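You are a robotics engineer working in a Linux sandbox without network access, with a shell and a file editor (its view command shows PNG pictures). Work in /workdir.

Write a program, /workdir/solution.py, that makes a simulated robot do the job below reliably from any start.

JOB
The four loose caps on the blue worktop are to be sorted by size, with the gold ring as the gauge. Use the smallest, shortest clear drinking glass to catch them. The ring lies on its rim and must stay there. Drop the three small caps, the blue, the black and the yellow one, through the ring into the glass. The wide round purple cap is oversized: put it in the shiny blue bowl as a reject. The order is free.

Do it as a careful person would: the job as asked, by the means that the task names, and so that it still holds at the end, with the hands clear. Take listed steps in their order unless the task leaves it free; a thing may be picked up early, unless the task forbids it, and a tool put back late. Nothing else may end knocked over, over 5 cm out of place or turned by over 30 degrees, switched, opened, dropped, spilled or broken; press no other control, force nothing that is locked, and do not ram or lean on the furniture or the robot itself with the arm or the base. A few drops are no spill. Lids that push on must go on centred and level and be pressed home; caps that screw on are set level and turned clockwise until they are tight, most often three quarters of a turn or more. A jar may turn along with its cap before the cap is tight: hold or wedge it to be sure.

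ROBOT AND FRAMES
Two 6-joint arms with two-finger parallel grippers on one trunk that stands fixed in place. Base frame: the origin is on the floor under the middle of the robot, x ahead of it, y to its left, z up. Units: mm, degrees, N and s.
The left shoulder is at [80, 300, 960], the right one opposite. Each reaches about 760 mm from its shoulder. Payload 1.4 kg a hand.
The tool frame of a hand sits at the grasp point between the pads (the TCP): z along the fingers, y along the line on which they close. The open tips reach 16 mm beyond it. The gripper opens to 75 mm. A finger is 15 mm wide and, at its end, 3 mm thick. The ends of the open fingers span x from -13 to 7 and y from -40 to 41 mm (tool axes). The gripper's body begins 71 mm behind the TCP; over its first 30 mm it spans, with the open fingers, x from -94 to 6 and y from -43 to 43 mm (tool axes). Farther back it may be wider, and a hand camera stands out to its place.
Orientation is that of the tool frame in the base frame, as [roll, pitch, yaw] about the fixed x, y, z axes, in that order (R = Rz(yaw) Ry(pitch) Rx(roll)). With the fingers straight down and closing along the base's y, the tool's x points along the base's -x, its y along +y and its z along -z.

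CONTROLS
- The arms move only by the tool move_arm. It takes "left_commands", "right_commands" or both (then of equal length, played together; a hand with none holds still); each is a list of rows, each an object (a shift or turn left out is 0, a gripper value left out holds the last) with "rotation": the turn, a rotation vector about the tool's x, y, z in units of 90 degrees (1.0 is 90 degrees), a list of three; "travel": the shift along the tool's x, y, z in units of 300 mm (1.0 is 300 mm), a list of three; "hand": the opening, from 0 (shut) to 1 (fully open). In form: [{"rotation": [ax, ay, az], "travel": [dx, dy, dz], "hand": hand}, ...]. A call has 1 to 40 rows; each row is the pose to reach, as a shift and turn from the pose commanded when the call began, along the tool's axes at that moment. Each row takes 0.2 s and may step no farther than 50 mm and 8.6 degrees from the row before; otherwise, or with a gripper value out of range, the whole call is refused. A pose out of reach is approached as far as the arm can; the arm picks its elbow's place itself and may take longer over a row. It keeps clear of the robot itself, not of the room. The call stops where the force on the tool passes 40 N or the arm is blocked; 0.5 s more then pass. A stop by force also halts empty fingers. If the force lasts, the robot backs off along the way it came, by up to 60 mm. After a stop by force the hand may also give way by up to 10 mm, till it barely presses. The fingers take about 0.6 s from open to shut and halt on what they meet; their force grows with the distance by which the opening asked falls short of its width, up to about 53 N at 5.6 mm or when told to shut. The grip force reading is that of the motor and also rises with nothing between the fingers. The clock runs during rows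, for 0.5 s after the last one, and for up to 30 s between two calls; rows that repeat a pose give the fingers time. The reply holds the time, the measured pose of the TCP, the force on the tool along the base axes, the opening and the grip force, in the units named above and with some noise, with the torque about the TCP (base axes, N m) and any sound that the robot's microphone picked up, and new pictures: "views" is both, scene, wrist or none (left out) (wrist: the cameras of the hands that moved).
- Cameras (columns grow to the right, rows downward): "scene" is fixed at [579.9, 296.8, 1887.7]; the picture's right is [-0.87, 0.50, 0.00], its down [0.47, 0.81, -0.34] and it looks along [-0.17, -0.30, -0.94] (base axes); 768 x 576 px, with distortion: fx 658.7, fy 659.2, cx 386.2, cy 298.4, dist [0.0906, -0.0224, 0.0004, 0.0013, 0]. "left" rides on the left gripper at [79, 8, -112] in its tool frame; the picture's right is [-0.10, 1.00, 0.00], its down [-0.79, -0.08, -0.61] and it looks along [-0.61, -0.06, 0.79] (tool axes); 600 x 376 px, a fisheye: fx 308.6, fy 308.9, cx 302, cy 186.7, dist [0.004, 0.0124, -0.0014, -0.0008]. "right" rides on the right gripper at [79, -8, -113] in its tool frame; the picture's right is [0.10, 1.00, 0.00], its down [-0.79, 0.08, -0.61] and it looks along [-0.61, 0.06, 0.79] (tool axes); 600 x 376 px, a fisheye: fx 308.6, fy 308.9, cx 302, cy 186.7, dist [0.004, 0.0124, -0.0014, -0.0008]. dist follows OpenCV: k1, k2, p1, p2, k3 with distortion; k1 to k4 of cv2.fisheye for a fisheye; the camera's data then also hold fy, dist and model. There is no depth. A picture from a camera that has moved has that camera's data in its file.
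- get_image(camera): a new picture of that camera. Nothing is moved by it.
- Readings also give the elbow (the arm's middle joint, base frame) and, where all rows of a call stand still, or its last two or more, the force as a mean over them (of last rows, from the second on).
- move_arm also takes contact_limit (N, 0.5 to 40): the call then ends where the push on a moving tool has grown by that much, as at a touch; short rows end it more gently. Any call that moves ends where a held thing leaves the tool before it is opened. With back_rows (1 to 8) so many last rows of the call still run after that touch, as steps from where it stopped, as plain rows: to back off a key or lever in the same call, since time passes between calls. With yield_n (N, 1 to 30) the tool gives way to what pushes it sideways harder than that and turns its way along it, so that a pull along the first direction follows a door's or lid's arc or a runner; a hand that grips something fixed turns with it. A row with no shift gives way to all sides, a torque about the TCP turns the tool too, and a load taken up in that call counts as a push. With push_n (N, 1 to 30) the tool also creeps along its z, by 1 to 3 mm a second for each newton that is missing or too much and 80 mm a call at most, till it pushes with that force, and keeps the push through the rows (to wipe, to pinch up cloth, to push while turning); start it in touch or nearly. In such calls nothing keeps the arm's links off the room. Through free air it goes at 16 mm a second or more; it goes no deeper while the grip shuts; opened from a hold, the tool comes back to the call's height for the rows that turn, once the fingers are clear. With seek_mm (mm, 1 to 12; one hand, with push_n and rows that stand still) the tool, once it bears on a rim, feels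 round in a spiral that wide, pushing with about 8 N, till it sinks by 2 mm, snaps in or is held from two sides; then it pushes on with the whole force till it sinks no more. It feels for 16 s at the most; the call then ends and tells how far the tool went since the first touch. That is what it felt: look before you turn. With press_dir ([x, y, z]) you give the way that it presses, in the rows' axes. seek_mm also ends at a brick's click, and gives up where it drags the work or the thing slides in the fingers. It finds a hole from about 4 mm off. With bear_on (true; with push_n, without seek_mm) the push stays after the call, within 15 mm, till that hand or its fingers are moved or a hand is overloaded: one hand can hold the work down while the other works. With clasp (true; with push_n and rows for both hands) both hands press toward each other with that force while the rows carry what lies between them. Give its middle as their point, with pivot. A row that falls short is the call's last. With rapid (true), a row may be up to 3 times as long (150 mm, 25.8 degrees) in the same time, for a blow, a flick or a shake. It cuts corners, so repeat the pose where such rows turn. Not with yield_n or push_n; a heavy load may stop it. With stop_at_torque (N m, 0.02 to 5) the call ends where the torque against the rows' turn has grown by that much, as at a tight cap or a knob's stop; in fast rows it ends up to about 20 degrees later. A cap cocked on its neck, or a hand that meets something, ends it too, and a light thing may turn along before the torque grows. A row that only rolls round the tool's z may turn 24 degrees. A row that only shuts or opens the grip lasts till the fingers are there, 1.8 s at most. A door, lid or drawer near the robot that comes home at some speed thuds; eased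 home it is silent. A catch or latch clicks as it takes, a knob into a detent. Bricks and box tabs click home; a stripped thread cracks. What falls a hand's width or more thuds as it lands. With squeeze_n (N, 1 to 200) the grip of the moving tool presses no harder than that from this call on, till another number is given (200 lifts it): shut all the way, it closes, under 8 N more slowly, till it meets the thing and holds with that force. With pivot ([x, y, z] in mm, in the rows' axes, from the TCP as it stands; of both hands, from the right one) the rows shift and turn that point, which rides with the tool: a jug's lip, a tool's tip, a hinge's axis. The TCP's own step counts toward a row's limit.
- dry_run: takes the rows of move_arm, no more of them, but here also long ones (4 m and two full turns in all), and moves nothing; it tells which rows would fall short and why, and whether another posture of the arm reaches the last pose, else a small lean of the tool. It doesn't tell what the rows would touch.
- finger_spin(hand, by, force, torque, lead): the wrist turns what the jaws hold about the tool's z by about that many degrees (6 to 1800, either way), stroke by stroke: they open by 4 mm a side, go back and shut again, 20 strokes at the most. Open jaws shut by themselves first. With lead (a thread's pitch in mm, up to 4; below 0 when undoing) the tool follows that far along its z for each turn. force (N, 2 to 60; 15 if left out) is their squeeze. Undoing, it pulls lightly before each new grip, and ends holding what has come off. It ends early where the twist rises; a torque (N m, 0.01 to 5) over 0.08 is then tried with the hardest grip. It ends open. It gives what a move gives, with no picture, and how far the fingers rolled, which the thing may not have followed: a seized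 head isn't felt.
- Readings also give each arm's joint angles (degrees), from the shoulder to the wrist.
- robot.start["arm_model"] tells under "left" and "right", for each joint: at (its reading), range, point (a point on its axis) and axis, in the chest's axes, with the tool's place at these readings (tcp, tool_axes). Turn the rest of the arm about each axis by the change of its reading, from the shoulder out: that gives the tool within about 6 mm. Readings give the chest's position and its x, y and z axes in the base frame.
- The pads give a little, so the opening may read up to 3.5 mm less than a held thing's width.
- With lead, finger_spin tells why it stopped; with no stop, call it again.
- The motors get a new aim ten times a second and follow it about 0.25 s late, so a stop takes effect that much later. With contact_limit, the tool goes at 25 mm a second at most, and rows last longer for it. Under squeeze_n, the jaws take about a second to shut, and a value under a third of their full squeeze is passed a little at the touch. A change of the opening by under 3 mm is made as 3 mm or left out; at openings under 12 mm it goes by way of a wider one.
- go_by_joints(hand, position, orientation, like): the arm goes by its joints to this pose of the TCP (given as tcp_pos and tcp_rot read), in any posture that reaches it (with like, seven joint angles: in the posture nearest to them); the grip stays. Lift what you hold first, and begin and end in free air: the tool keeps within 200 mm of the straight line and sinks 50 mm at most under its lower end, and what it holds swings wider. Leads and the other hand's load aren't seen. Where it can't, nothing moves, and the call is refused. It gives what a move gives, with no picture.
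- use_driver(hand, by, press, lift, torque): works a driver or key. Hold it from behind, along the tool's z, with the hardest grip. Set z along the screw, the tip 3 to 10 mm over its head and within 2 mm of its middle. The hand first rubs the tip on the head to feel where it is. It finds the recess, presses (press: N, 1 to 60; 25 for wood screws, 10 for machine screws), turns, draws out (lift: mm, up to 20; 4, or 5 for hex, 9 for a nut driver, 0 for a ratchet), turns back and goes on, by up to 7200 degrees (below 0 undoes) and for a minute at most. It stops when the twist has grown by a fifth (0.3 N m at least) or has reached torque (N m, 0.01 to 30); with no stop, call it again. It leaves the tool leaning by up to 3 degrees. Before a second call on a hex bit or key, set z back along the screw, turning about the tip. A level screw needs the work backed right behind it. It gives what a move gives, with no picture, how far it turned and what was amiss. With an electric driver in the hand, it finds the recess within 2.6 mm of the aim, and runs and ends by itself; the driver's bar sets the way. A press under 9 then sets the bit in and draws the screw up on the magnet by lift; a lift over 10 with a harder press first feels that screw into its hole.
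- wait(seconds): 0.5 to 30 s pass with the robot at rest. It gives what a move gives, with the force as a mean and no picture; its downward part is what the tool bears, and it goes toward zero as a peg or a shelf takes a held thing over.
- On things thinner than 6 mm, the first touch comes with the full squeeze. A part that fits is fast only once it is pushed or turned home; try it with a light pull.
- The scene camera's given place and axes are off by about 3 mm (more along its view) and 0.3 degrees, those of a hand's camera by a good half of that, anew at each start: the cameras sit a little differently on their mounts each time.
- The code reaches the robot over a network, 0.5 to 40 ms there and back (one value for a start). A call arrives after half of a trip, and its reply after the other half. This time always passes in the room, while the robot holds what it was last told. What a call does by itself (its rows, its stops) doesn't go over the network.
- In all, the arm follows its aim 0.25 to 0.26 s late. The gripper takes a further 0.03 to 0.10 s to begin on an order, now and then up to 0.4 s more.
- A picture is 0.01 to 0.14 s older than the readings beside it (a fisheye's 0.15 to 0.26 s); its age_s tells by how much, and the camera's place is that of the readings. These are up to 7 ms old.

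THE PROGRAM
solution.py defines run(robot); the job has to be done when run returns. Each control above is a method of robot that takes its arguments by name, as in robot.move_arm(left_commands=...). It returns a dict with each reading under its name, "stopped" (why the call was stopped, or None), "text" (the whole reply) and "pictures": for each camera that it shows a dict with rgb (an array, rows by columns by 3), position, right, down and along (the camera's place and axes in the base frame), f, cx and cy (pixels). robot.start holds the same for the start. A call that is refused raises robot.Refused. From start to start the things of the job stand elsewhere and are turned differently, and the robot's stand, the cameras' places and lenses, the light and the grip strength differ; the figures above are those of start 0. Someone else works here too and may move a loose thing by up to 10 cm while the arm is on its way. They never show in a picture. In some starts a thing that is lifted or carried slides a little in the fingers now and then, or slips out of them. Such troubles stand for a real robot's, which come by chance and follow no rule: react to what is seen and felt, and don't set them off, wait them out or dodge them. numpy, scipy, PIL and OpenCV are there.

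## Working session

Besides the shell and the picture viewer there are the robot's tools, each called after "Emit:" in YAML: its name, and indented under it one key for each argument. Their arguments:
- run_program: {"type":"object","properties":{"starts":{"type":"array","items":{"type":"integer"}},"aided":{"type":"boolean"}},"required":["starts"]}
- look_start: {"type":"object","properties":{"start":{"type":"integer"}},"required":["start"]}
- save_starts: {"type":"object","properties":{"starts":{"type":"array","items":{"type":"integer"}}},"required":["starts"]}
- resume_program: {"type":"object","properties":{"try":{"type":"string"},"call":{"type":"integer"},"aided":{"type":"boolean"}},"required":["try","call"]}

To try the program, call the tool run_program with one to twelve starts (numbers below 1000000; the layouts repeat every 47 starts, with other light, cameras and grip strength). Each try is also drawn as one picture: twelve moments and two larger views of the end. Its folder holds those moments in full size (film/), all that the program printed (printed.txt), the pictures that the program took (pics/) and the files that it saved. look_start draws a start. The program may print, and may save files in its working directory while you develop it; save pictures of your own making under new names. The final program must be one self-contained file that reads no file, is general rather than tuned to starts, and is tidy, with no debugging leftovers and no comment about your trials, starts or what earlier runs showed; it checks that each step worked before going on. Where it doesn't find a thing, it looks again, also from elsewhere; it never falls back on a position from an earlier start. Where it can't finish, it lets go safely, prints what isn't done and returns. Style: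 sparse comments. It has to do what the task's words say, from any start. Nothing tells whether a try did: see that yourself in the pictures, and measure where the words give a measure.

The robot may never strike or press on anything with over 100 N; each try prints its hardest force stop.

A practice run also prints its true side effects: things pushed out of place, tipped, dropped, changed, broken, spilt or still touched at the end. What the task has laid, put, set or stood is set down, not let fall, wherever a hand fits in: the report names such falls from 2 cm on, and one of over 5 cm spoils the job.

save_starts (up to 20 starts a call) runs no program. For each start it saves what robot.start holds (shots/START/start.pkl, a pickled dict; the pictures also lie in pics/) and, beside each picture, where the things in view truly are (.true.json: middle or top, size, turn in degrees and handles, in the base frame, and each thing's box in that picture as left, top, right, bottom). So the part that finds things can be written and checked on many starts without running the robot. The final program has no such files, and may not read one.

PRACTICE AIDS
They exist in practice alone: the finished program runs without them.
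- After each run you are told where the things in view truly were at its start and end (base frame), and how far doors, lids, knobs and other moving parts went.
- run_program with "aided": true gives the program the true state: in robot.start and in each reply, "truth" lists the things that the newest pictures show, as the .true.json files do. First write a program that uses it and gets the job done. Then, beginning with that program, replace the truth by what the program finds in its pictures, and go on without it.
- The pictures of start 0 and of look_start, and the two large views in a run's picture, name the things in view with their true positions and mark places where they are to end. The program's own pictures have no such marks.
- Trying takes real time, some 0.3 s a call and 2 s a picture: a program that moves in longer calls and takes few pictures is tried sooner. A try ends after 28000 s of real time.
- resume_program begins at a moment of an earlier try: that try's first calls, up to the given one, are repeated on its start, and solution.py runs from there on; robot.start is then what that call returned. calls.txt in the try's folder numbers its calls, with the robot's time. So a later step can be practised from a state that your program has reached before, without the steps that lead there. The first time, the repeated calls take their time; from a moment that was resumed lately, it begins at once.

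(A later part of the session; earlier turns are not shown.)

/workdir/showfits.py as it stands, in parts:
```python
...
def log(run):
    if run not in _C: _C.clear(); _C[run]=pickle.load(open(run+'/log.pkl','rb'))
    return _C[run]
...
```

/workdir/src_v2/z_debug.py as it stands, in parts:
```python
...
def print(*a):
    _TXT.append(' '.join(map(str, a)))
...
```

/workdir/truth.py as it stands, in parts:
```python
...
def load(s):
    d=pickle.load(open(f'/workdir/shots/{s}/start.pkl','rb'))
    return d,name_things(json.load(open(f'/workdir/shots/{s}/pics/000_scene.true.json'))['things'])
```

Emit:
run_program:
  starts: [141,164,165,166,167,168,169,170,172,173]

```text
start 141: the program ran to its end; ended at 214 s after 127 calls; force stops 0; side effects: none; picture: runs/014_start141/film.png
truly, at the start (base frame, mm): lid middle [590.0, -140.0, 923.0], turned -180.0 degrees; glass top [511.0, -51.0, 921.0], turned 161.0 degrees; lid middle [510.0, -150.0, 923.0], turned -180.0 degrees; lid middle [540.0, -220.0, 923.0], turned -180.0 degrees; lid middle [500.0, 90.0, 934.0], turned -180.0 degrees; breakfast bowl top [570.0, 227.0, 920.0], turned 9.0 degrees; jar ring middle [511.0, -51.0, 1012.0], turned 161.0 degrees; cereal bowl middle [570.0, 227.0, 942.0], turned 9.0 degrees; jar gripper middle [570.0, -452.0, 927.0], turned -120.0 degrees; tall tumbler middle [600.0, -350.0, 994.0], turned -180.0 degrees; drinking glass middle [511.0, -51.0, 959.0], turned 161.0 degrees; blue leaflet middle [630.0, 428.0, 914.0], its own corners [[800.0, 491.0, 914.0], [460.0, 490.0, 914.0], [460.0, 366.0, 914.0], [800.0, 366.0, 914.0]], 100% lying open; cross screwdriver middle [500.0, -610.0, 929.0], turned -96.0 degrees; stapler arm middle [686.0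, 425.0, 957.0], turned to -0.0 degrees (shut 0.0, open 6.0); narrow drawer middle [663.0, -461.0, 764.0], slid to 0.0 (shut 0.0, open 354.0); snack box middle [730.0, -342.0, 934.0], turned 180.0 degrees
truly, at the end (base frame, mm): lid middle [522.0, -42.0, 955.0], turned 111.0 degrees; glass top [511.0, -51.0, 921.0], turned 161.0 degrees; lid middle [501.0, -56.0, 948.0], turned -173.0 degrees; lid middle [507.0, -53.0, 930.0], turned -160.0 degrees; lid middle [569.0, 227.0, 940.0], turned -161.0 degrees; breakfast bowl top [570.0, 227.0, 920.0], turned 9.0 degrees; jar ring middle [511.0, -51.0, 1012.0], turned 161.0 degrees; tall tumbler middle [600.0, -350.0, 994.0], turned -180.0 degrees; cereal bowl middle [570.0, 227.0, 942.0], turned 9.0 degrees; jar gripper middle [570.0, -452.0, 927.0], turned -120.0 degrees; cross screwdriver middle [500.0, -610.0, 929.0], turned -96.0 degrees; drinking glass middle [511.0, -51.0, 959.0], turned 161.0 degrees; blue leaflet middle [630.0, 428.0, 914.0], its own corners [[800.0, 491.0, 914.0], [460.0, 490.0, 914.0], [460.0, 366.0, 914.0], [800.0, 366.0, 914.0]], 100% lying open; stapler arm middle [686.0, 425.0, 957.0], turned to -0.0 degrees (shut 0.0, open 6.0); air fryer heat dial middle [686.0, -494.0, 1189.0], turned to 0.0 degrees (shut 0.0, open 270.0)
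truly, parts that move: stapler arm turns from 0 (shut) to 6 (open) degrees: -0 at the start, -0 to -0 on the way, -0 at the end; narrow drawer slides from 0 (shut) to 354 (open) mm: 0 at the start, 0 to 0 on the way, 0 at the end; wide drawer slides from 0 (shut) to 354 (open) mm: 0 at the start, 0 to 0 on the way, 0 at the end; coffee maker pod lid turns from 0 (shut) to 95 (open) degrees: -0 at the start, -0 to -0 on the way, -0 at the end; air fryer heat dial turns from 0 (shut) to 270 (open) degrees: 0 at the start, 0 to 0 on the way, 0 at the end; coffee maker filter lid turns from 0 (shut) to 95 (open) degrees: -0 at the start, -0 to -0 on the way, -0 at the end
All four caps are sorted.

start 164: the program ran to its end; ended at 216 s after 137 calls; force stops 0; side effects: none; picture: runs/014_start164/film.png
truly, at the start (base frame, mm): lid middle [640.0, -140.0, 923.0], turned -180.0 degrees; glass top [634.0, -56.0, 921.0], turned -28.0 degrees; lid middle [560.0, -150.0, 923.0], turned -180.0 degrees; lid middle [590.0, -220.0, 923.0], turned -180.0 degrees; lid middle [550.0, 90.0, 934.0], turned -180.0 degrees; breakfast bowl top [698.0, 122.0, 920.0], turned 63.0 degrees; jar ring middle [634.0, -56.0, 1012.0], turned -28.0 degrees; jar gripper middle [620.0, -452.0, 927.0], turned -120.0 degrees; tall tumbler middle [650.0, -350.0, 994.0], turned -180.0 degrees; blue leaflet middle [680.0, 428.0, 914.0], its own corners [[850.0, 491.0, 914.0], [510.0, 490.0, 914.0], [510.0, 366.0, 914.0], [850.0, 366.0, 914.0]], 100% lying open; cross screwdriver middle [550.0, -610.0, 929.0], turned -96.0 degrees; drinking glass middle [634.0, -56.0, 959.0], turned -28.0 degrees; cereal bowl middle [698.0, 122.0, 942.0], turned 63.0 degrees; stapler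 arm middle [736.0, 425.0, 957.0], turned to -0.0 degrees (shut 0.0, open 6.0); narrow drawer middle [713.0, -461.0, 764.0], slid to 0.0 (shut 0.0, open 354.0); snack box middle [780.0, -342.0, 934.0], turned 180.0 degrees
truly, at the end (base frame, mm): lid middle [637.0, -66.0, 955.0], turned -161.0 degrees; glass top [634.0, -56.0, 921.0], turned -28.0 degrees; lid middle [637.0, -42.0, 948.0], turned -165.0 degrees; lid middle [703.0, 120.0, 940.0], turned -172.0 degrees; breakfast bowl top [698.0, 122.0, 920.0], turned 63.0 degrees; jar ring middle [634.0, -56.0, 1012.0], turned -28.0 degrees; tall tumbler middle [650.0, -350.0, 994.0], turned -180.0 degrees; jar gripper middle [620.0, -452.0, 927.0], turned -120.0 degrees; cross screwdriver middle [550.0, -610.0, 929.0], turned -96.0 degrees; blue leaflet middle [680.0, 428.0, 914.0], its own corners [[850.0, 491.0, 914.0], [510.0, 490.0, 914.0], [510.0, 366.0, 914.0], [850.0, 366.0, 914.0]], 100% lying open
truly, parts that move: stapler arm turns from 0 (shut) to 6 (open) degrees: -0 at the start, -0 to -0 on the way, -0 at the end; narrow drawer slides from 0 (shut) to 354 (open) mm: 0 at the start, 0 to 0 on the way, 0 at the end; wide drawer slides from 0 (shut) to 354 (open) mm: 0 at the start, 0 to 0 on the way, 0 at the end; coffee maker pod lid turns from 0 (shut) to 95 (open) degrees: -0 at the start, -0 to -0 on the way, -0 at the end; coffee maker filter lid turns from 0 (shut) to 95 (open) degrees: -0 at the start, -0 to -0 on the way, -0 at the end; air fryer heat dial turns from 0 (shut) to 270 (open) degrees: 0 at the start, 0 to 0 on the way, 0 at the end
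Trouble with the purple cap: the bowl has moved
All four caps are sorted.

start 165: the program ran to its end; ended at 195 s after 116 calls; force stops 0; side effects: none; picture: runs/014_start165/film.png
truly, at the start (base frame, mm): lid middle [590.0, -190.0, 923.0], turned -180.0 degrees; glass top [492.0, -96.0, 921.0], turned -50.0 degrees; lid middle [510.0, -200.0, 923.0], turned -180.0 degrees; lid middle [540.0, -270.0, 923.0], turned -180.0 degrees; lid middle [500.0, 40.0, 934.0], turned -180.0 degrees; breakfast bowl top [560.0, 226.0, 920.0], turned -165.0 degrees; jar ring middle [492.0, -96.0, 1012.0], turned -50.0 degrees; cereal bowl middle [560.0, 226.0, 942.0], turned -165.0 degrees; drinking glass middle [492.0, -96.0, 959.0], turned -50.0 degrees; tall tumbler middle [600.0, -400.0, 994.0], turned -180.0 degrees; jar gripper middle [570.0, -502.0, 927.0], turned -120.0 degrees; blue leaflet middle [630.0, 378.0, 914.0], its own corners [[800.0, 441.0, 914.0], [460.0, 440.0, 914.0], [460.0, 316.0, 914.0], [800.0, 316.0, 914.0]], 100% lying open; stapler arm middle [686.0, 375.0, 957.0], turned to -0.0 degrees (shut 0.0, open 6.0); cross screwdriver middle [500.0, -660.0, 929.0], turned -96.0 degrees; wide drawer middle [661.0, -119.0, 761.0], slid to 0.0 (shut 0.0, open 354.0); stapler middle [700.0, 375.0, 935.0], turned -90.0 degrees
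truly, at the end (base frame, mm): lid middle [494.0, -108.0, 955.0], turned -172.0 degrees; glass top [492.0, -96.0, 921.0], turned -50.0 degrees; lid middle [491.0, -82.0, 948.0], turned -179.0 degrees; lid middle [490.0, -95.0, 930.0], turned -158.0 degrees; lid middle [558.0, 227.0, 940.0], turned -158.0 degrees; breakfast bowl top [560.0, 226.0, 920.0], turned -165.0 degrees; jar ring middle [492.0, -96.0, 1012.0], turned -50.0 degrees; cereal bowl middle [560.0, 226.0, 942.0], turned -165.0 degrees; tall tumbler middle [600.0, -400.0, 994.0], turned -180.0 degrees; drinking glass middle [492.0, -96.0, 959.0], turned -50.0 degrees; jar gripper middle [570.0, -502.0, 927.0], turned -120.0 degrees; blue leaflet middle [630.0, 378.0, 914.0], its own corners [[800.0, 441.0, 914.0], [460.0, 440.0, 914.0], [460.0, 316.0, 914.0], [800.0, 316.0, 914.0]], 100% lying open; stapler arm middle [686.0, 375.0, 957.0], turned to -0.0 degrees (shut 0.0, open 6.0); cross screwdriver middle [500.0, -660.0, 929.0], turned -96.0 degrees; stapler middle [700.0, 375.0, 935.0], turned -90.0 degrees
truly, parts that move: stapler arm turns from 0 (shut) to 6 (open) degrees: -0 at the start, -0 to -0 on the way, -0 at the end; wide drawer slides from 0 (shut) to 354 (open) mm: 0 at the start, 0 to 0 on the way, 0 at the end; narrow drawer slides from 0 (shut) to 354 (open) mm: 0 at the start, 0 to 0 on the way, 0 at the end; coffee maker pod lid turns from 0 (shut) to 95 (open) degrees: -0 at the start, -0 to -0 on the way, -0 at the end; air fryer heat dial turns from 0 (shut) to 270 (open) degrees: 0 at the start, 0 to 0 on the way, 0 at the end; coffee maker filter lid turns from 0 (shut) to 95 (open) degrees: -0 at the start, -0 to -0 on the way, -0 at the end
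All four caps are sorted.

start 166: the program ran to its end; ended at 175 s after 106 calls; force stops 0; side effects: none; picture: runs/014_start166/film.png
truly, at the start (base frame, mm): lid middle [640.0, -90.0, 923.0], turned -180.0 degrees; glass top [603.0, -6.0, 921.0], turned 2.0 degrees; lid middle [560.0, -100.0, 923.0], turned -180.0 degrees; lid middle [590.0, -170.0, 923.0], turned -180.0 degrees; lid middle [550.0, 140.0, 934.0], turned -180.0 degrees; breakfast bowl top [706.0, 212.0, 920.0], turned -13.0 degrees; jar ring middle [603.0, -6.0, 1012.0], turned 2.0 degrees; jar gripper middle [620.0, -402.0, 927.0], turned -120.0 degrees; tall tumbler middle [650.0, -300.0, 994.0], turned -180.0 degrees; cross screwdriver middle [550.0, -560.0, 929.0], turned -96.0 degrees; cereal bowl middle [706.0, 212.0, 942.0], turned -13.0 degrees; blue leaflet middle [680.0, 478.0, 914.0], its own corners [[850.0, 541.0, 914.0], [510.0, 540.0, 914.0], [510.0, 416.0, 914.0], [850.0, 416.0, 914.0]], 100% lying open; narrow drawer middle [713.0, -411.0, 764.0], slid to 0.0 (shut 0.0, open 354.0); drinking glass middle [603.0, -6.0, 959.0], turned 2.0 degrees; stapler arm middle [736.0, 475.0, 957.0], turned to -0.0 degrees (shut 0.0, open 6.0); snack box middle [780.0, -292.0, 934.0], turned 180.0 degrees
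truly, at the end (base frame, mm): lid middle [599.0, -16.0, 954.0], turned 160.0 degrees; glass top [603.0, -6.0, 921.0], turned 2.0 degrees; lid middle [613.0, 3.0, 948.0], turned -170.0 degrees; lid middle [604.0, -3.0, 930.0], turned -164.0 degrees; lid middle [705.0, 213.0, 940.0], turned -170.0 degrees; breakfast bowl top [706.0, 212.0, 920.0], turned -13.0 degrees; jar ring middle [603.0, -6.0, 1012.0], turned 2.0 degrees; cross screwdriver middle [550.0, -560.0, 929.0], turned -96.0 degrees; jar gripper middle [620.0, -402.0, 927.0], turned -120.0 degrees; tall tumbler middle [650.0, -300.0, 994.0], turned -180.0 degrees; cereal bowl middle [706.0, 212.0, 942.0], turned -13.0 degrees; blue leaflet middle [680.0, 478.0, 914.0], its own corners [[850.0, 541.0, 914.0], [510.0, 540.0, 914.0], [510.0, 416.0, 914.0], [850.0, 416.0, 914.0]], 100% lying open
truly, parts that move: narrow drawer slides from 0 (shut) to 354 (open) mm: 0 at the start, 0 to 0 on the way, 0 at the end; stapler arm turns from 0 (shut) to 6 (open) degrees: -0 at the start, -0 to -0 on the way, -0 at the end; wide drawer slides from 0 (shut) to 354 (open) mm: 0 at the start, 0 to 0 on the way, 0 at the end; coffee maker pod lid turns from 0 (shut) to 95 (open) degrees: -0 at the start, -0 to -0 on the way, -0 at the end; coffee maker filter lid turns from 0 (shut) to 95 (open) degrees: -0 at the start, -0 to -0 on the way, -0 at the end; air fryer heat dial turns from 0 (shut) to 270 (open) degrees: 0 at the start, 0 to 0 on the way, 0 at the end; air fryer timer dial turns from 0 (shut) to 270 (open) degrees: 0 at the start, 0 to 0 on the way, 0 at the end; air fryer basket slides from 0 (shut) to 180 (open) mm: 0 at the start, 0 to 0 on the way, 0 at the end
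All four caps are sorted.

start 167: the program ran to its end; ended at 191 s after 119 calls; force stops 0; side effects: none; picture: runs/014_start167/film.png
truly, at the start (base frame, mm): lid middle [690.0, -190.0, 923.0], turned -180.0 degrees; glass top [573.0, -57.0, 921.0], turned -174.0 degrees; lid middle [610.0, -200.0, 923.0], turned -180.0 degrees; lid middle [640.0, -270.0, 923.0], turned -180.0 degrees; lid middle [600.0, 40.0, 934.0], turned -180.0 degrees; breakfast bowl top [742.0, 133.0, 920.0], turned 82.0 degrees; jar ring middle [574.0, -57.0, 1012.0], turned -174.0 degrees; drinking glass middle [573.0, -57.0, 959.0], turned -174.0 degrees; tall tumbler middle [700.0, -400.0, 994.0], turned -180.0 degrees; jar gripper middle [670.0, -502.0, 927.0], turned -120.0 degrees; blue leaflet middle [730.0, 378.0, 914.0], its own corners [[900.0, 441.0, 914.0], [560.0, 440.0, 914.0], [560.0, 316.0, 914.0], [900.0, 316.0, 914.0]], 100% lying open; cereal bowl middle [742.0, 133.0, 942.0], turned 82.0 degrees; cross screwdriver middle [600.0, -660.0, 929.0], turned -96.0 degrees; stapler arm middle [786.0, 375.0, 957.0], turned to -0.0 degrees (shut 0.0, open 6.0); wide drawer middle [761.0, -119.0, 761.0], slid to 0.0 (shut 0.0, open 354.0); stapler middle [800.0, 375.0, 935.0], turned -90.0 degrees
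truly, at the end (base frame, mm): lid middle [564.0, -46.0, 955.0], turned -139.0 degrees; glass top [573.0, -57.0, 921.0], turned -174.0 degrees; lid middle [580.0, -65.0, 948.0], turned -165.0 degrees; lid middle [573.0, -56.0, 930.0], turned -158.0 degrees; lid middle [745.0, 133.0, 940.0], turned -168.0 degrees; breakfast bowl top [742.0, 133.0, 920.0], turned 82.0 degrees; jar ring middle [574.0, -57.0, 1012.0], turned -174.0 degrees; drinking glass middle [573.0, -57.0, 959.0], turned -174.0 degrees; tall tumbler middle [700.0, -400.0, 994.0], turned -180.0 degrees; jar gripper middle [670.0, -502.0, 927.0], turned -120.0 degrees
truly, parts that move: stapler arm turns from 0 (shut) to 6 (open) degrees: -0 at the start, -0 to -0 on the way, -0 at the end; wide drawer slides from 0 (shut) to 354 (open) mm: 0 at the start, 0 to 0 on the way, 0 at the end; narrow drawer slides from 0 (shut) to 354 (open) mm: 0 at the start, 0 to 0 on the way, 0 at the end; coffee maker pod lid turns from 0 (shut) to 95 (open) degrees: -0 at the start, -0 to -0 on the way, -0 at the end; air fryer heat dial turns from 0 (shut) to 270 (open) degrees: 0 at the start, 0 to 0 on the way, 0 at the end; coffee maker filter lid turns from 0 (shut) to 95 (open) degrees: -0 at the start, -0 to -0 on the way, -0 at the end
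All four caps are sorted.

start 168: the program ran to its end; ended at 200 s after 120 calls; force stops 0; side effects: none; picture: runs/014_start168/film.png
truly, at the start (base frame, mm): lid middle [640.0, -140.0, 923.0], turned -180.0 degrees; glass top [563.0, 0.0, 921.0], turned -152.0 degrees; lid middle [560.0, -150.0, 923.0], turned -180.0 degrees; lid middle [590.0, -220.0, 923.0], turned -180.0 degrees; lid middle [550.0, 90.0, 934.0], turned -180.0 degrees; breakfast bowl top [570.0, 264.0, 920.0], turned 42.0 degrees; jar ring middle [563.0, 0.0, 1012.0], turned -152.0 degrees; cereal bowl middle [570.0, 264.0, 942.0], turned 42.0 degrees; jar gripper middle [620.0, -452.0, 927.0], turned -120.0 degrees; tall tumbler middle [650.0, -350.0, 994.0], turned -180.0 degrees; blue leaflet middle [680.0, 428.0, 914.0], its own corners [[850.0, 491.0, 914.0], [510.0, 490.0, 914.0], [510.0, 366.0, 914.0], [850.0, 366.0, 914.0]], 100% lying open; cross screwdriver middle [550.0, -610.0, 929.0], turned -96.0 degrees; drinking glass middle [563.0, 0.0, 959.0], turned -152.0 degrees; stapler arm middle [736.0, 425.0, 957.0], turned to -0.0 degrees (shut 0.0, open 6.0); narrow drawer middle [713.0, -461.0, 764.0], slid to 0.0 (shut 0.0, open 354.0); snack box middle [780.0, -342.0, 934.0], turned 180.0 degrees
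truly, at the end (base frame, mm): lid middle [555.0, -11.0, 954.0], turned 142.0 degrees; glass top [563.0, 0.0, 921.0], turned -152.0 degrees; lid middle [570.0, 7.0, 948.0], turned -166.0 degrees; lid middle [563.0, 2.0, 930.0], turned -157.0 degrees; lid middle [569.0, 263.0, 940.0], turned -154.0 degrees; breakfast bowl top [570.0, 264.0, 920.0], turned 42.0 degrees; jar ring middle [563.0, 0.0, 1012.0], turned -152.0 degrees; cereal bowl middle [570.0, 264.0, 942.0], turned 42.0 degrees; tall tumbler middle [650.0, -350.0, 994.0], turned -180.0 degrees; jar gripper middle [620.0, -452.0, 927.0], turned -120.0 degrees; cross screwdriver middle [550.0, -610.0, 929.0], turned -96.0 degrees; blue leaflet middle [680.0, 428.0, 914.0], its own corners [[850.0, 491.0, 914.0], [510.0, 490.0, 914.0], [510.0, 366.0, 914.0], [850.0, 366.0, 914.0]], 100% lying open; drinking glass middle [563.0, 0.0, 959.0], turned -152.0 degrees
truly, parts that move: stapler arm turns from 0 (shut) to 6 (open) degrees: -0 at the start, -0 to -0 on the way, -0 at the end; narrow drawer slides from 0 (shut) to 354 (open) mm: 0 at the start, 0 to 0 on the way, 0 at the end; wide drawer slides from 0 (shut) to 354 (open) mm: 0 at the start, 0 to 0 on the way, 0 at the end; coffee maker pod lid turns from 0 (shut) to 95 (open) degrees: -0 at the start, -0 to -0 on the way, -0 at the end; air fryer heat dial turns from 0 (shut) to 270 (open) degrees: 0 at the start, 0 to 0 on the way, 0 at the end; coffee maker filter lid turns from 0 (shut) to 95 (open) degrees: -0 at the start, -0 to -0 on the way, -0 at the end
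All four caps are sorted.

start 169: the program ran to its end; ended at 186 s after 111 calls; force stops 0; side effects: none; picture: runs/014_start169/film.png
truly, at the start (base frame, mm): lid middle [640.0, -140.0, 923.0], turned -180.0 degrees; glass top [551.0, -18.0, 921.0], turned -36.0 degrees; lid middle [560.0, -150.0, 923.0], turned -180.0 degrees; lid middle [590.0, -220.0, 923.0], turned -180.0 degrees; lid middle [550.0, 90.0, 934.0], turned -180.0 degrees; breakfast bowl top [614.0, 249.0, 920.0], turned 76.0 degrees; jar ring middle [551.0, -18.0, 1012.0], turned -36.0 degrees; cereal bowl middle [614.0, 249.0, 942.0], turned 76.0 degrees; jar gripper middle [620.0, -452.0, 927.0], turned -120.0 degrees; tall tumbler middle [650.0, -350.0, 994.0], turned -180.0 degrees; blue leaflet middle [680.0, 428.0, 914.0], its own corners [[850.0, 491.0, 914.0], [510.0, 490.0, 914.0], [510.0, 366.0, 914.0], [850.0, 366.0, 914.0]], 100% lying open; drinking glass middle [551.0, -18.0, 959.0], turned -36.0 degrees; cross screwdriver middle [550.0, -610.0, 929.0], turned -96.0 degrees; stapler arm middle [736.0, 425.0, 957.0], turned to -0.0 degrees (shut 0.0, open 6.0); narrow drawer middle [713.0, -461.0, 764.0], slid to 0.0 (shut 0.0, open 354.0); snack box middle [780.0, -342.0, 934.0], turned 180.0 degrees
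truly, at the end (base frame, mm): lid middle [555.0, -28.0, 955.0], turned 180.0 degrees; glass top [551.0, -18.0, 921.0], turned -36.0 degrees; lid middle [547.0, -5.0, 948.0], turned -162.0 degrees; lid middle [613.0, 251.0, 940.0], turned -161.0 degrees; breakfast bowl top [614.0, 249.0, 920.0], turned 76.0 degrees; jar ring middle [551.0, -18.0, 1012.0], turned -36.0 degrees; cereal bowl middle [614.0, 249.0, 942.0], turned 76.0 degrees; tall tumbler middle [650.0, -350.0, 994.0], turned -180.0 degrees; jar gripper middle [620.0, -452.0, 927.0], turned -120.0 degrees; cross screwdriver middle [550.0, -610.0, 929.0], turned -96.0 degrees; drinking glass middle [551.0, -18.0, 959.0], turned -36.0 degrees; blue leaflet middle [680.0, 428.0, 914.0], its own corners [[850.0, 491.0, 914.0], [510.0, 490.0, 914.0], [510.0, 366.0, 914.0], [850.0, 366.0, 914.0]], 100% lying open
truly, parts that move: stapler arm turns from 0 (shut) to 6 (open) degrees: -0 at the start, -0 to -0 on the way, -0 at the end; narrow drawer slides from 0 (shut) to 354 (open) mm: 0 at the start, 0 to 0 on the way, 0 at the end; wide drawer slides from 0 (shut) to 354 (open) mm: 0 at the start, 0 to 0 on the way, 0 at the end; coffee maker pod lid turns from 0 (shut) to 95 (open) degrees: -0 at the start, -0 to -0 on the way, -0 at the end; air fryer heat dial turns from 0 (shut) to 270 (open) degrees: 0 at the start, 0 to 0 on the way, 0 at the end; coffee maker filter lid turns from 0 (shut) to 95 (open) degrees: -0 at the start, -0 to -0 on the way, -0 at the end
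All four caps are sorted.

start 170: the program ran to its end; ended at 191 s after 116 calls; force stops 0; side effects: none; picture: runs/014_start170/film.png
truly, at the start (base frame, mm): lid middle [640.0, -190.0, 923.0], turned -180.0 degrees; glass top [621.0, -94.0, 921.0], turned -58.0 degrees; lid middle [560.0, -200.0, 923.0], turned -180.0 degrees; lid middle [590.0, -270.0, 923.0], turned -180.0 degrees; lid middle [550.0, 40.0, 934.0], turned -180.0 degrees; breakfast bowl top [625.0, 200.0, 920.0], turned -23.0 degrees; jar ring middle [621.0, -94.0, 1012.0], turned -58.0 degrees; cereal bowl middle [625.0, 200.0, 942.0], turned -23.0 degrees; tall tumbler middle [650.0, -400.0, 994.0], turned -180.0 degrees; blue leaflet middle [680.0, 378.0, 914.0], its own corners [[850.0, 441.0, 914.0], [510.0, 440.0, 914.0], [510.0, 316.0, 914.0], [850.0, 316.0, 914.0]], 100% lying open; jar gripper middle [620.0, -502.0, 927.0], turned -120.0 degrees; drinking glass middle [621.0, -94.0, 959.0], turned -58.0 degrees; stapler arm middle [736.0, 375.0, 957.0], turned to -0.0 degrees (shut 0.0, open 6.0); stapler middle [750.0, 375.0, 935.0], turned -90.0 degrees; wide drawer middle [711.0, -119.0, 761.0], slid to 0.0 (shut 0.0, open 354.0); cross screwdriver middle [550.0, -660.0, 929.0], turned -96.0 degrees
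truly, at the end (base frame, mm): lid middle [607.0, -95.0, 955.0], turned 94.0 degrees; glass top [621.0, -94.0, 921.0], turned -58.0 degrees; lid middle [630.0, -92.0, 948.0], turned -169.0 degrees; lid middle [624.0, 199.0, 940.0], turned -162.0 degrees; breakfast bowl top [625.0, 200.0, 920.0], turned -23.0 degrees; jar ring middle [621.0, -94.0, 1012.0], turned -58.0 degrees; tall tumbler middle [650.0, -400.0, 994.0], turned -180.0 degrees; cereal bowl middle [625.0, 200.0, 942.0], turned -23.0 degrees; jar gripper middle [620.0, -502.0, 927.0], turned -120.0 degrees; drinking glass middle [621.0, -94.0, 959.0], turned -58.0 degrees; blue leaflet middle [680.0, 378.0, 914.0], its own corners [[850.0, 441.0, 914.0], [510.0, 440.0, 914.0], [510.0, 316.0, 914.0], [850.0, 316.0, 914.0]], 100% lying open; cross screwdriver middle [550.0, -660.0, 929.0], turned -96.0 degrees
truly, parts that move: stapler arm turns from 0 (shut) to 6 (open) degrees: -0 at the start, -0 to -0 on the way, -0 at the end; wide drawer slides from 0 (shut) to 354 (open) mm: 0 at the start, 0 to 0 on the way, 0 at the end; narrow drawer slides from 0 (shut) to 354 (open) mm: 0 at the start, 0 to 0 on the way, 0 at the end; coffee maker filter lid turns from 0 (shut) to 95 (open) degrees: -0 at the start, -0 to -0 on the way, -0 at the end; air fryer heat dial turns from 0 (shut) to 270 (open) degrees: 0 at the start, 0 to 0 on the way, 0 at the end; air fryer basket slides from 0 (shut) to 180 (open) mm: 0 at the start, 0 to 0 on the way, 0 at the end; coffee maker pod lid turns from 0 (shut) to 95 (open) degrees: -0 at the start, -0 to -0 on the way, -0 at the end
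All four caps are sorted.

start 172: the program ran to its end; ended at 189 s after 116 calls; force stops 0; side effects: none; picture: runs/014_start172/film.png
truly, at the start (base frame, mm): lid middle [640.0, -140.0, 923.0], turned -180.0 degrees; glass top [593.0, -4.0, 921.0], turned 118.0 degrees; lid middle [560.0, -150.0, 923.0], turned -180.0 degrees; lid middle [590.0, -220.0, 923.0], turned -180.0 degrees; lid middle [550.0, 90.0, 934.0], turned -180.0 degrees; breakfast bowl top [595.0, 266.0, 920.0], turned -76.0 degrees; jar ring middle [593.0, -4.0, 1012.0], turned 118.0 degrees; cereal bowl middle [595.0, 266.0, 942.0], turned -76.0 degrees; jar gripper middle [620.0, -452.0, 927.0], turned -120.0 degrees; tall tumbler middle [650.0, -350.0, 994.0], turned -180.0 degrees; blue leaflet middle [680.0, 428.0, 914.0], its own corners [[850.0, 491.0, 914.0], [510.0, 490.0, 914.0], [510.0, 366.0, 914.0], [850.0, 366.0, 914.0]], 100% lying open; cross screwdriver middle [550.0, -610.0, 929.0], turned -96.0 degrees; drinking glass middle [593.0, -4.0, 959.0], turned 118.0 degrees; stapler arm middle [736.0, 425.0, 957.0], turned to -0.0 degrees (shut 0.0, open 6.0); narrow drawer middle [713.0, -461.0, 764.0], slid to 0.0 (shut 0.0, open 354.0); snack box middle [780.0, -342.0, 934.0], turned 180.0 degrees
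truly, at the end (base frame, mm): lid middle [583.0, -14.0, 954.0], turned 136.0 degrees; glass top [593.0, -4.0, 921.0], turned 118.0 degrees; lid middle [600.0, 2.0, 948.0], turned -165.0 degrees; lid middle [595.0, -7.0, 930.0], turned -159.0 degrees; lid middle [595.0, 266.0, 940.0], turned -160.0 degrees; breakfast bowl top [595.0, 266.0, 920.0], turned -76.0 degrees; jar ring middle [593.0, -4.0, 1012.0], turned 118.0 degrees; cereal bowl middle [595.0, 266.0, 942.0], turned -76.0 degrees; tall tumbler middle [650.0, -350.0, 994.0], turned -180.0 degrees; jar gripper middle [620.0, -452.0, 927.0], turned -120.0 degrees; cross screwdriver middle [550.0, -610.0, 929.0], turned -96.0 degrees; blue leaflet middle [680.0, 428.0, 914.0], its own corners [[850.0, 491.0, 914.0], [510.0, 490.0, 914.0], [510.0, 366.0, 914.0], [850.0, 366.0, 914.0]], 100% lying open
truly, parts that move: stapler arm turns from 0 (shut) to 6 (open) degrees: -0 at the start, -0 to -0 on the way, -0 at the end; narrow drawer slides from 0 (shut) to 354 (open) mm: 0 at the start, 0 to 0 on the way, 0 at the end; wide drawer slides from 0 (shut) to 354 (open) mm: 0 at the start, 0 to 0 on the way, 0 at the end; coffee maker pod lid turns from 0 (shut) to 95 (open) degrees: -0 at the start, -0 to -0 on the way, -0 at the end; coffee maker filter lid turns from 0 (shut) to 95 (open) degrees: -0 at the start, -0 to -0 on the way, -0 at the end; air fryer heat dial turns from 0 (shut) to 270 (open) degrees: 0 at the start, 0 to 0 on the way, 0 at the end
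All four caps are sorted.

start 173: the program ran to its end; ended at 198 s after 113 calls; force stops 0; side effects: none; picture: runs/014_start173/film.png
truly, at the start (base frame, mm): lid middle [590.0, -190.0, 923.0], turned -180.0 degrees; glass top [526.0, -115.0, 921.0], turned 90.0 degrees; lid middle [510.0, -200.0, 923.0], turned -180.0 degrees; lid middle [540.0, -270.0, 923.0], turned -180.0 degrees; lid middle [500.0, 40.0, 934.0], turned -180.0 degrees; breakfast bowl top [568.0, 188.0, 920.0], turned 32.0 degrees; jar ring middle [526.0, -115.0, 1012.0], turned 90.0 degrees; cereal bowl middle [568.0, 188.0, 942.0], turned 32.0 degrees; drinking glass middle [526.0, -115.0, 959.0], turned 90.0 degrees; tall tumbler middle [600.0, -400.0, 994.0], turned -180.0 degrees; blue leaflet middle [630.0, 378.0, 914.0], its own corners [[800.0, 441.0, 914.0], [460.0, 440.0, 914.0], [460.0, 316.0, 914.0], [800.0, 316.0, 914.0]], 100% lying open; jar gripper middle [570.0, -502.0, 927.0], turned -120.0 degrees; stapler arm middle [686.0, 375.0, 957.0], turned to -0.0 degrees (shut 0.0, open 6.0); cross screwdriver middle [500.0, -660.0, 929.0], turned -96.0 degrees; wide drawer middle [661.0, -119.0, 761.0], slid to 0.0 (shut 0.0, open 354.0); stapler middle [700.0, 375.0, 935.0], turned -90.0 degrees
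truly, at the end (base frame, mm): lid middle [534.0, -128.0, 955.0], turned -145.0 degrees; glass top [526.0, -115.0, 921.0], turned 90.0 degrees; lid middle [518.0, -106.0, 948.0], turned -169.0 degrees; lid middle [530.0, -118.0, 930.0], turned 167.0 degrees; lid middle [568.0, 187.0, 940.0], turned -162.0 degrees; breakfast bowl top [568.0, 188.0, 920.0], turned 32.0 degrees; jar ring middle [526.0, -115.0, 1012.0], turned 90.0 degrees; tall tumbler middle [600.0, -400.0, 994.0], turned -180.0 degrees; drinking glass middle [526.0, -115.0, 959.0], turned 90.0 degrees; cereal bowl middle [568.0, 188.0, 942.0], turned 32.0 degrees; jar gripper middle [570.0, -502.0, 927.0], turned -120.0 degrees; blue leaflet middle [630.0, 378.0, 914.0], its own corners [[800.0, 441.0, 914.0], [460.0, 440.0, 914.0], [460.0, 316.0, 914.0], [800.0, 316.0, 914.0]], 100% lying open; stapler arm middle [686.0, 375.0, 957.0], turned to -0.0 degrees (shut 0.0, open 6.0); cross screwdriver middle [500.0, -660.0, 929.0], turned -96.0 degrees
truly, parts that move: stapler arm turns from 0 (shut) to 6 (open) degrees: -0 at the start, -0 to -0 on the way, -0 at the end; wide drawer slides from 0 (shut) to 354 (open) mm: 0 at the start, 0 to 0 on the way, 0 at the end; narrow drawer slides from 0 (shut) to 354 (open) mm: 0 at the start, 0 to 0 on the way, 0 at the end; coffee maker pod lid turns from 0 (shut) to 95 (open) degrees: -0 at the start, -0 to -0 on the way, -0 at the end; air fryer heat dial turns from 0 (shut) to 270 (open) degrees: 0 at the start, 0 to 0 on the way, 0 at the end; coffee maker filter lid turns from 0 (shut) to 95 (open) degrees: -0 at the start, -0 to -0 on the way, -0 at the end
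All four caps are sorted.
```

```bash
cd /workdir && python3 summ.py 014; grep -n -B12 -A22 Trouble runs/014_start164/log.txt
```

```text
014_start164 p22 unlocated@52; Trouble with the purple cap: the bowl has moved; < 132 move_arm ['left hand out of reach, approached as far as the arm can: row 4 (row 4: the arm is stretched; short by 18.0 mm
014_start166 p23 unlocated@36
014_start167 p16 held blue [1.1 0.5 2.8] s0.60
014_start173 p22w bowl moved [-2.  2.  0.]  s0.93
fit black [0.84 0.9 0.91] | fit blue [0.99 1.  1. ] | fit bowl [0.06 0.73 0.86] | fit purple [0.98 1.  1. ] | fit ring [0.8 0.89 0.96] | fit yellow [0.97 0.99 1. ] | held black [0.43 0.57 0.66] | held blue [0.39 0.52 0.68] | held purple [0.3 0.71 0.92] | held yellow [0.3 0.48 0.57] | inside black [0.85 1.05 1.22] | inside blue [0.  0.76 1.18] | inside purple [0.53 1.33 1.61] | inside yellow [0.79 0.89 0.93] | n [ 156. 622. 1267.] | scene black [0.88 0.95 1. ] | scene blue [1. 1. 1.] | scene bowl [0.8 0.87 0.92] | scene purple [0.91 0.99 1. ] | scene ring [0.98 1.  1. ] | scene yellow [0.97 0.99 1. ] | settle xy [0.1 0.81 3.03] | settle z [-3.8 -0.3 3.6] | wrist black [0.93 0.96 0.98] | wrist blue [1. 1. 1.] | wrist bowl [0.85 0.93 0.97] | wrist purple [0.91 1.  1. ] | wrist ring [0.76 0.88 0.96] | wrist yellow [0.99 1.  1. ]
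72-  grasp purple (47, 78, 57)
73-pic 20 call 97 left  n=680 off [ -2.5   8.2 -10.4] at [526. 104. 992.] tilt 46 w 74.9
74-  fit purple [-0.3 -0.1  0. ] s=1.00
75-  settled [-0.5 -0.2  0.5] call 99
76-  settled [ 0.6 -0.5  0.5] call 101
77-  closed 56.8 21.4
78-pic 21 call 106 left  n=601 off [-3.6  6.  -9.2] at [ 582.  154. 1075.] tilt 43 w 56.8
79-  detect bowl [697.5 123.5 942. ] s=0.97 [-1.3  1.8  0. ]
80-  plan (50, 8, array([0. , 0. , 0.6]))
81-  settled [0.9 1.  2.1] call 108
82-pic 22 call 109 left NOT LOCATED n=0 off [-3.6  6.  -9.2] at [ 682.  129. 1009.] tilt 52 w 56.8
83-  fit bowl [ 0.  -0.   0.4] s=0.06
84:Trouble with the purple cap: the bowl has moved
85-pic 23 call 112 scene
86-pic 24 call 114 left  n=647 off [ -5.3   5.7 -15.1] at [ 583.  155. 1070.] tilt 41 w 56.8
87-  detect bowl [697.  123.7 942. ] s=0.93 [-2.1  1.9  0. ]
88-  plan (50, 9, array([0. , 0. , 0.6]))
89-  settled [ 0.9 -0.8 -1.7] call 116
90-pic 25 call 117 left  n=255 off [-10.1   9.3 -30.2] at [677. 131. 990.] tilt 50 w 56.8
91-  fit bowl [ 0.1  0.  -0. ] s=0.59
92-  fit purple [-0.6  0.2 -2.8] s=0.30
93-  settled [-1.1 -0.  -3.8] call 123
94-  settled [-1.5 -0.3 -3.3] call 130
95-   < 132 move_arm ['left hand out of reach, approached as far as the arm can: row 4 (row 4: the arm is stretched; short by 18.0 mm and 1.0 degrees)'] >
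96-pic 26 call 134 left  n=811 off [-3.3  6.4 -7.9] at [ 530.  169. 1127.] tilt 42 w 69.6
97-  inside purple 1.09
98-pic 27 call 137 scene
99-All four caps are sorted.
```

View /workdir/runs/014_start164/film.png

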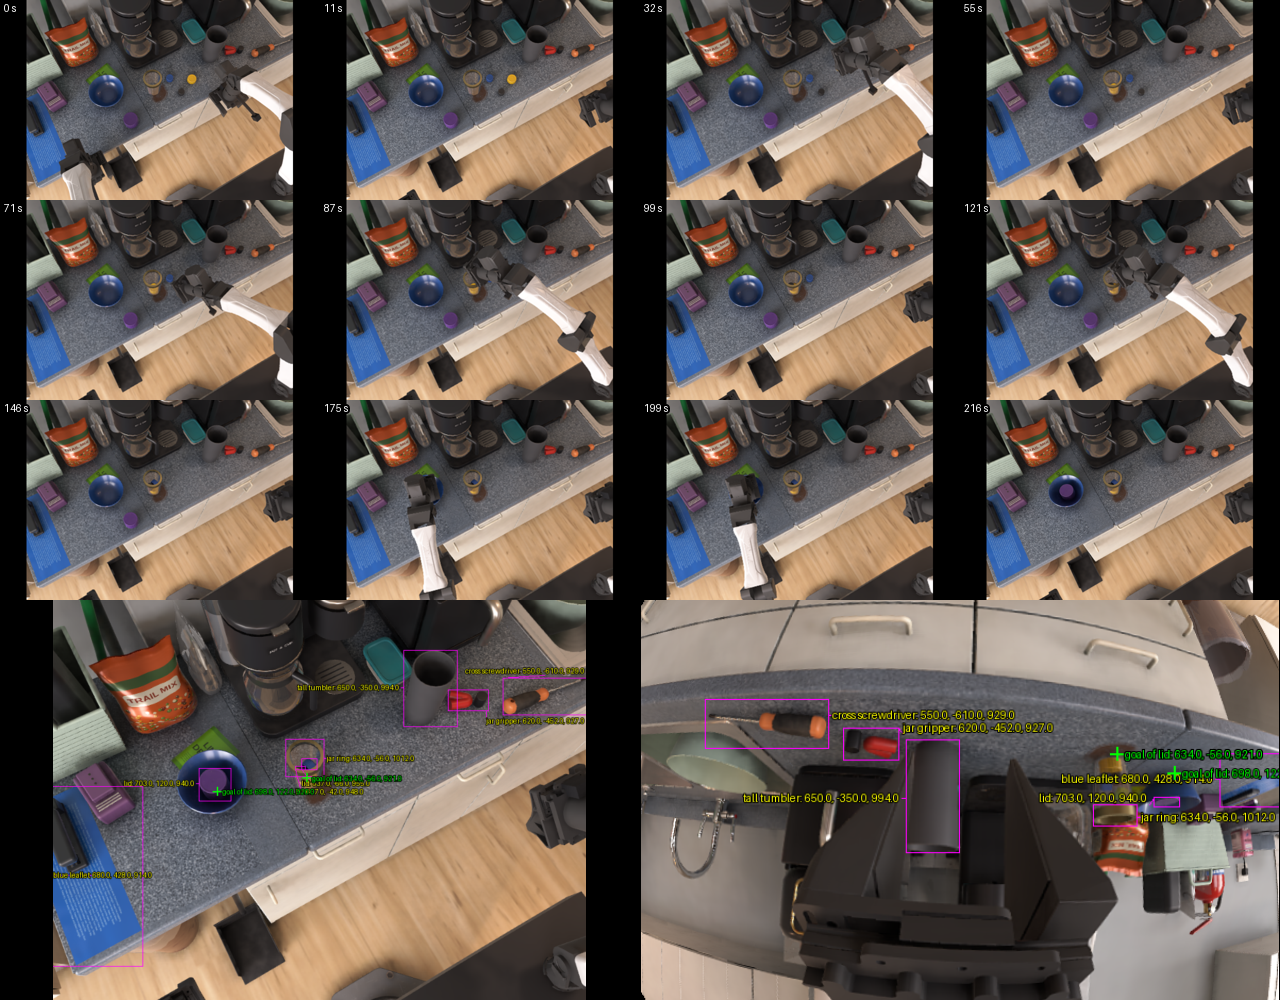

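```bash
cd /workdir && cat showfits.py | head -50; python3 - <<'EOF'
import pickle,numpy as np
np.set_printoptions(precision=1,suppress=True,linewidth=200)
d=pickle.load(open('runs/014_start164/log.pkl','rb'))
from scipy.spatial.transform import Rotation as R
for m in d['moves']:
    if 104<=m[7]<=133: print(m[7],m[1],m[3],m[1]-m[3],R.from_matrix(m[2]@m[4].T).as_rotvec(True),np.array(m[5]),np.array(m[6]))
EOF
python3 showfits.py 014_164:21,22,24,25
```

```text
import sys,pickle
exec(open('/workdir/src/a_vision.py').read())
np.set_printoptions(precision=1,suppress=True,linewidth=200)
_C={}
def log(run):
    if run not in _C: _C.clear(); _C[run]=pickle.load(open(run+'/log.pkl','rb'))
    return _C[run]
def view(run,i):
    L=log(run); v=View(L['pics'][i]); v.__dict__.update(L['views'][i]); v.rgb=L['pics'][i]['rgb']; return v
def tile(v,t,txt,size=300,like=None):
    px,_,_=outline(v,t); c=(px.min(0)+px.max(0))/2; h=max(np.ptp(px,axis=0).max()*.75,45); s=size/(2*h)
    M=np.array([[s,0,size/2-s*c[0]],[0,s,size/2-s*c[1]]])
    src=v.rgb[:,:,::-1] if like is None else cv2.cvtColor((like*255).astype(np.uint8),cv2.COLOR_GRAY2BGR)
    im=cv2.warpAffine(np.ascontiguousarray(src),M,(size,size),flags=cv2.INTER_CUBIC)
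    for p in px: cv2.circle(im,tuple(((M@[*p,1])*16).astype(int).tolist()),16,(0,255,0),-1,cv2.LINE_AA,4)
    cv2.putText(im,txt,(2,14),0,.45,(0,255,255),1); return im
def sheet(ims,name='v/a.png',n=5):
    while len(ims)%n: ims.append(ims[0]*0)
    cv2.imwrite(name,np.vstack([np.hstack(ims[i:i+n]) for i in range(0,len(ims),n)]))
def whole(run,i,like=None):
    v=view(run,i); im=np.ascontiguousarray(v.rgb[:,:,::-1]) if like is None else cv2.cvtColor((v.likeness(like)*255).astype(np.uint8),cv2.COLOR_GRAY2BGR)
    for l in log(run)['fits']:
        if l['pic']==i and l['kind']!='inside':
            for p in outline(v,Thing(l['name'],l['out'],l['axis']))[0]: cv2.circle(im,tuple((p*16).astype(int).tolist()),10,(0,255,0),-1,cv2.LINE_AA,4)
    im=cv2.resize(im,(600,376)); cv2.putText(im,f'{run[5:]} p{i}',(2,370),0,.5,(0,255,255),1); return im
if __name__=='__main__':
    ims=[]
    for a in sys.argv[1:]:
        run,pics,*like=a.split(':'); run='runs/'+run.replace('_','_start')
        ims+=[whole(run,int(i),*like) for i in pics.split(',')]
    sheet(ims,n=3)
104 [ 527.2   93.7 1085.4] [ 524.9   95.9 1089.9] [ 2.3 -2.2 -4.5] [0.2 0.6 0. ] [24.4 19.5  0.  68.5 41.6 91.8 -0.8] [-7.7  3.7 -5.9]
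105 [ 585.7  145.7 1085.4] [ 585.7  148.1 1084.7] [-0.  -2.4  0.7] [0.1 0.6 0.1] [16.7 38.7  0.  36.9 59.1 91.7 -0.9] [-9.2  3.2 -6.4]
107 [ 672.4  125.4 1043.2] [ 670.1  123.4 1047.4] [ 2.3  2.  -4.2] [0.1 0.5 0.1] [16.7 49.2  0.  35.3 38.7 91.8 -1. ] [-15.1   4.6  -6.6]
108 [ 687.1  124.  1016.4] [ 685.7  123.  1018. ] [ 1.4  1.  -1.6] [0.1 0.3 0.1] [16.3 60.5  0.  19.2 45.8 91.6 -1. ] [-6.1  2.1 -1.4]
110 [ 653.9  130.5 1084.2] [ 655.9  129.7 1071.9] [-2.   0.8 12.3] [-0.3 -1.4  0.1] [16.5 44.9  0.  37.5 40.3 91.7 -1. ] [12.2 -3.1  5.6]
111 [ 528.3   95.9 1084.2] [ 534.1   95.2 1079.3] [-5.8  0.7  4.9] [-0.2 -0.2 -0.1] [24.  21.9  0.  67.2 41.5 91.7 -1. ] [ 2.3 -0.9  1.1]
113 [ 587.1  148.  1084.2] [ 588.1  149.5 1085.3] [-1.  -1.5 -1.1] [0.  0.4 0.3] [16.4 40.3  0.  33.8 60.8 91.4 -1.2] [-8.5  3.3 -5.2]
115 [ 673.6  125.9 1049.1] [ 670.4  127.7 1054.9] [ 3.2 -1.8 -5.8] [0.  0.3 0. ] [16.3 48.3  0.  35.8 38.2 91.7 -1.2] [ 0.8 -1.   1. ]
116 [ 689.2  120.6 1021. ] [ 686.9  121.7 1020.1] [ 2.3 -1.1  0.9] [-0.2 -0.1  0.2] [16.4 59.9  0.  20.4 44.6 91.7 -1.1] [-5.8  1.7 -1.5]
118 [ 698.9  116.2 1003.4] [695.9 117.5 984.3] [ 3.  -1.3 19.1] [-0.8 -2.1  0.2] [16.5 67.   0.  13.5 46.  91.9 -0.9] [ 0.7 -0.1 -1.9]
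119 [ 699.6  116.  1016.2] [ 700.4  116.  1011.9] [-0.8  0.   4.3] [-0.2 -0.3  0.2] [16.5 65.5  0.  12.6 44.5 91.7 -0.7] [-0.4 -0.4 -0.9]
120 [ 698.7  116.4 1034.6] [ 698.7  116.4 1034.6] [0. 0. 0.] [0. 0. 0.] [16.5 60.2  0.  19.5 40.6 91.8 -0.6] [-6.9  2.   0.7]
121 [ 696.6  117.3 1004.7] [693.4 118.8 980. ] [ 3.2 -1.5 24.7] [-0.6 -2.7 -0. ] [16.4 63.3  0.  21.5 42.5 91.7 -0.7] [-5.8  1.7 -1.2]
122 [695.2 116.9 982.4] [695.2 116.9 982.4] [0. 0. 0.] [0. 0. 0.] [16.6 62.5  0.  23.1 40.8 91.9 -0.8] [ 7.6 -2.3  1. ]
123 [696.6 117.3 996.8] [695.5 117.3 995.6] [1.1 0.  1.2] [-0.1 -0.4 -0.1] [16.6 60.4  0.  25.2 39.3 91.9 -0.8] [ 2.8 -1.   0.9]
124 [699.7 116.8 989.4] [ 701.2  116.7 1004.7] [ -1.5   0.1 -15.3] [ 0.4  1.7 -0.2] [16.5 61.2  0.  23.  38.7 91.8 -0.8] [-5.8  1.7 -1. ]
125 [697.1 116.9 974.3] [698.7 117.1 977.6] [-1.6 -0.2 -3.3] [ 0.   0.4 -0.3] [16.5 63.8  0.  21.8 40.7 91.8 -0.8] [ 6.7 -2.2 -0.2]
126 [696.9 116.6 982.2] [698.3 116.8 983.9] [-1.4 -0.2 -1.7] [-0.   0.3 -0.3] [16.5 60.6  0.  27.4 37.1 91.8 -0.8] [ 9.  -2.7  2.5]
127 [697.2 116.5 984.7] [697.1 116.7 981.3] [ 0.1 -0.2  3.4] [-0.3 -0.2 -0.3] [16.6 60.4  0.  28.1 37.  91.9 -0.8] [ 4.2 -0.3  0.6]
128 [698.7 116.6 989.5] [699.1 117.3 995.9] [-0.4 -0.7 -6.4] [-0.1  0.7 -0.3] [16.5 60.7  0.  25.2 38.2 91.8 -0.8] [-1.  -0.5 -1.4]
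129 [698.2 116.1 981.8] [699.2 116.6 998.1] [ -1.   -0.5 -16.3] [ 0.2  1.7 -0.3] [16.5 61.3  0.  23.7 39.  91.8 -0.8] [-10.    3.3  -1.6]
130 [697.5 116.3 972.3] [697.1 116.5 983.6] [  0.4  -0.2 -11.3] [ 0.   1.3 -0.3] [16.6 61.2  0.  26.  38.3 91.8 -0.8] [-7.8  3.  -2. ]
131 [697.5 116.3 972.3] [698.3 116.2 986.7] [ -0.8   0.1 -14.4] [ 0.1  1.6 -0.3] [16.6 62.1  0.  23.8 39.2 91.8 -0.8] [-9.5  2.4 -2.5]
132 [ 692.6  119.  1015.9] [ 692.6  119.  1015.9] [0. 0. 0.] [0. 0. 0.] [16.5 63.3  0.  15.1 45.7 91.8 -0.8] [ 3.4 -0.9 -1.5]
133 [ 533.6  162.4 1125.2] [ 533.2  163.  1134.6] [ 0.4 -0.6 -9.4] [0.4 1.7 0. ] [16.8 29.2  0.  39.3 66.7 91.9 -0.5] [ 5.6 -1.   3.4]
```

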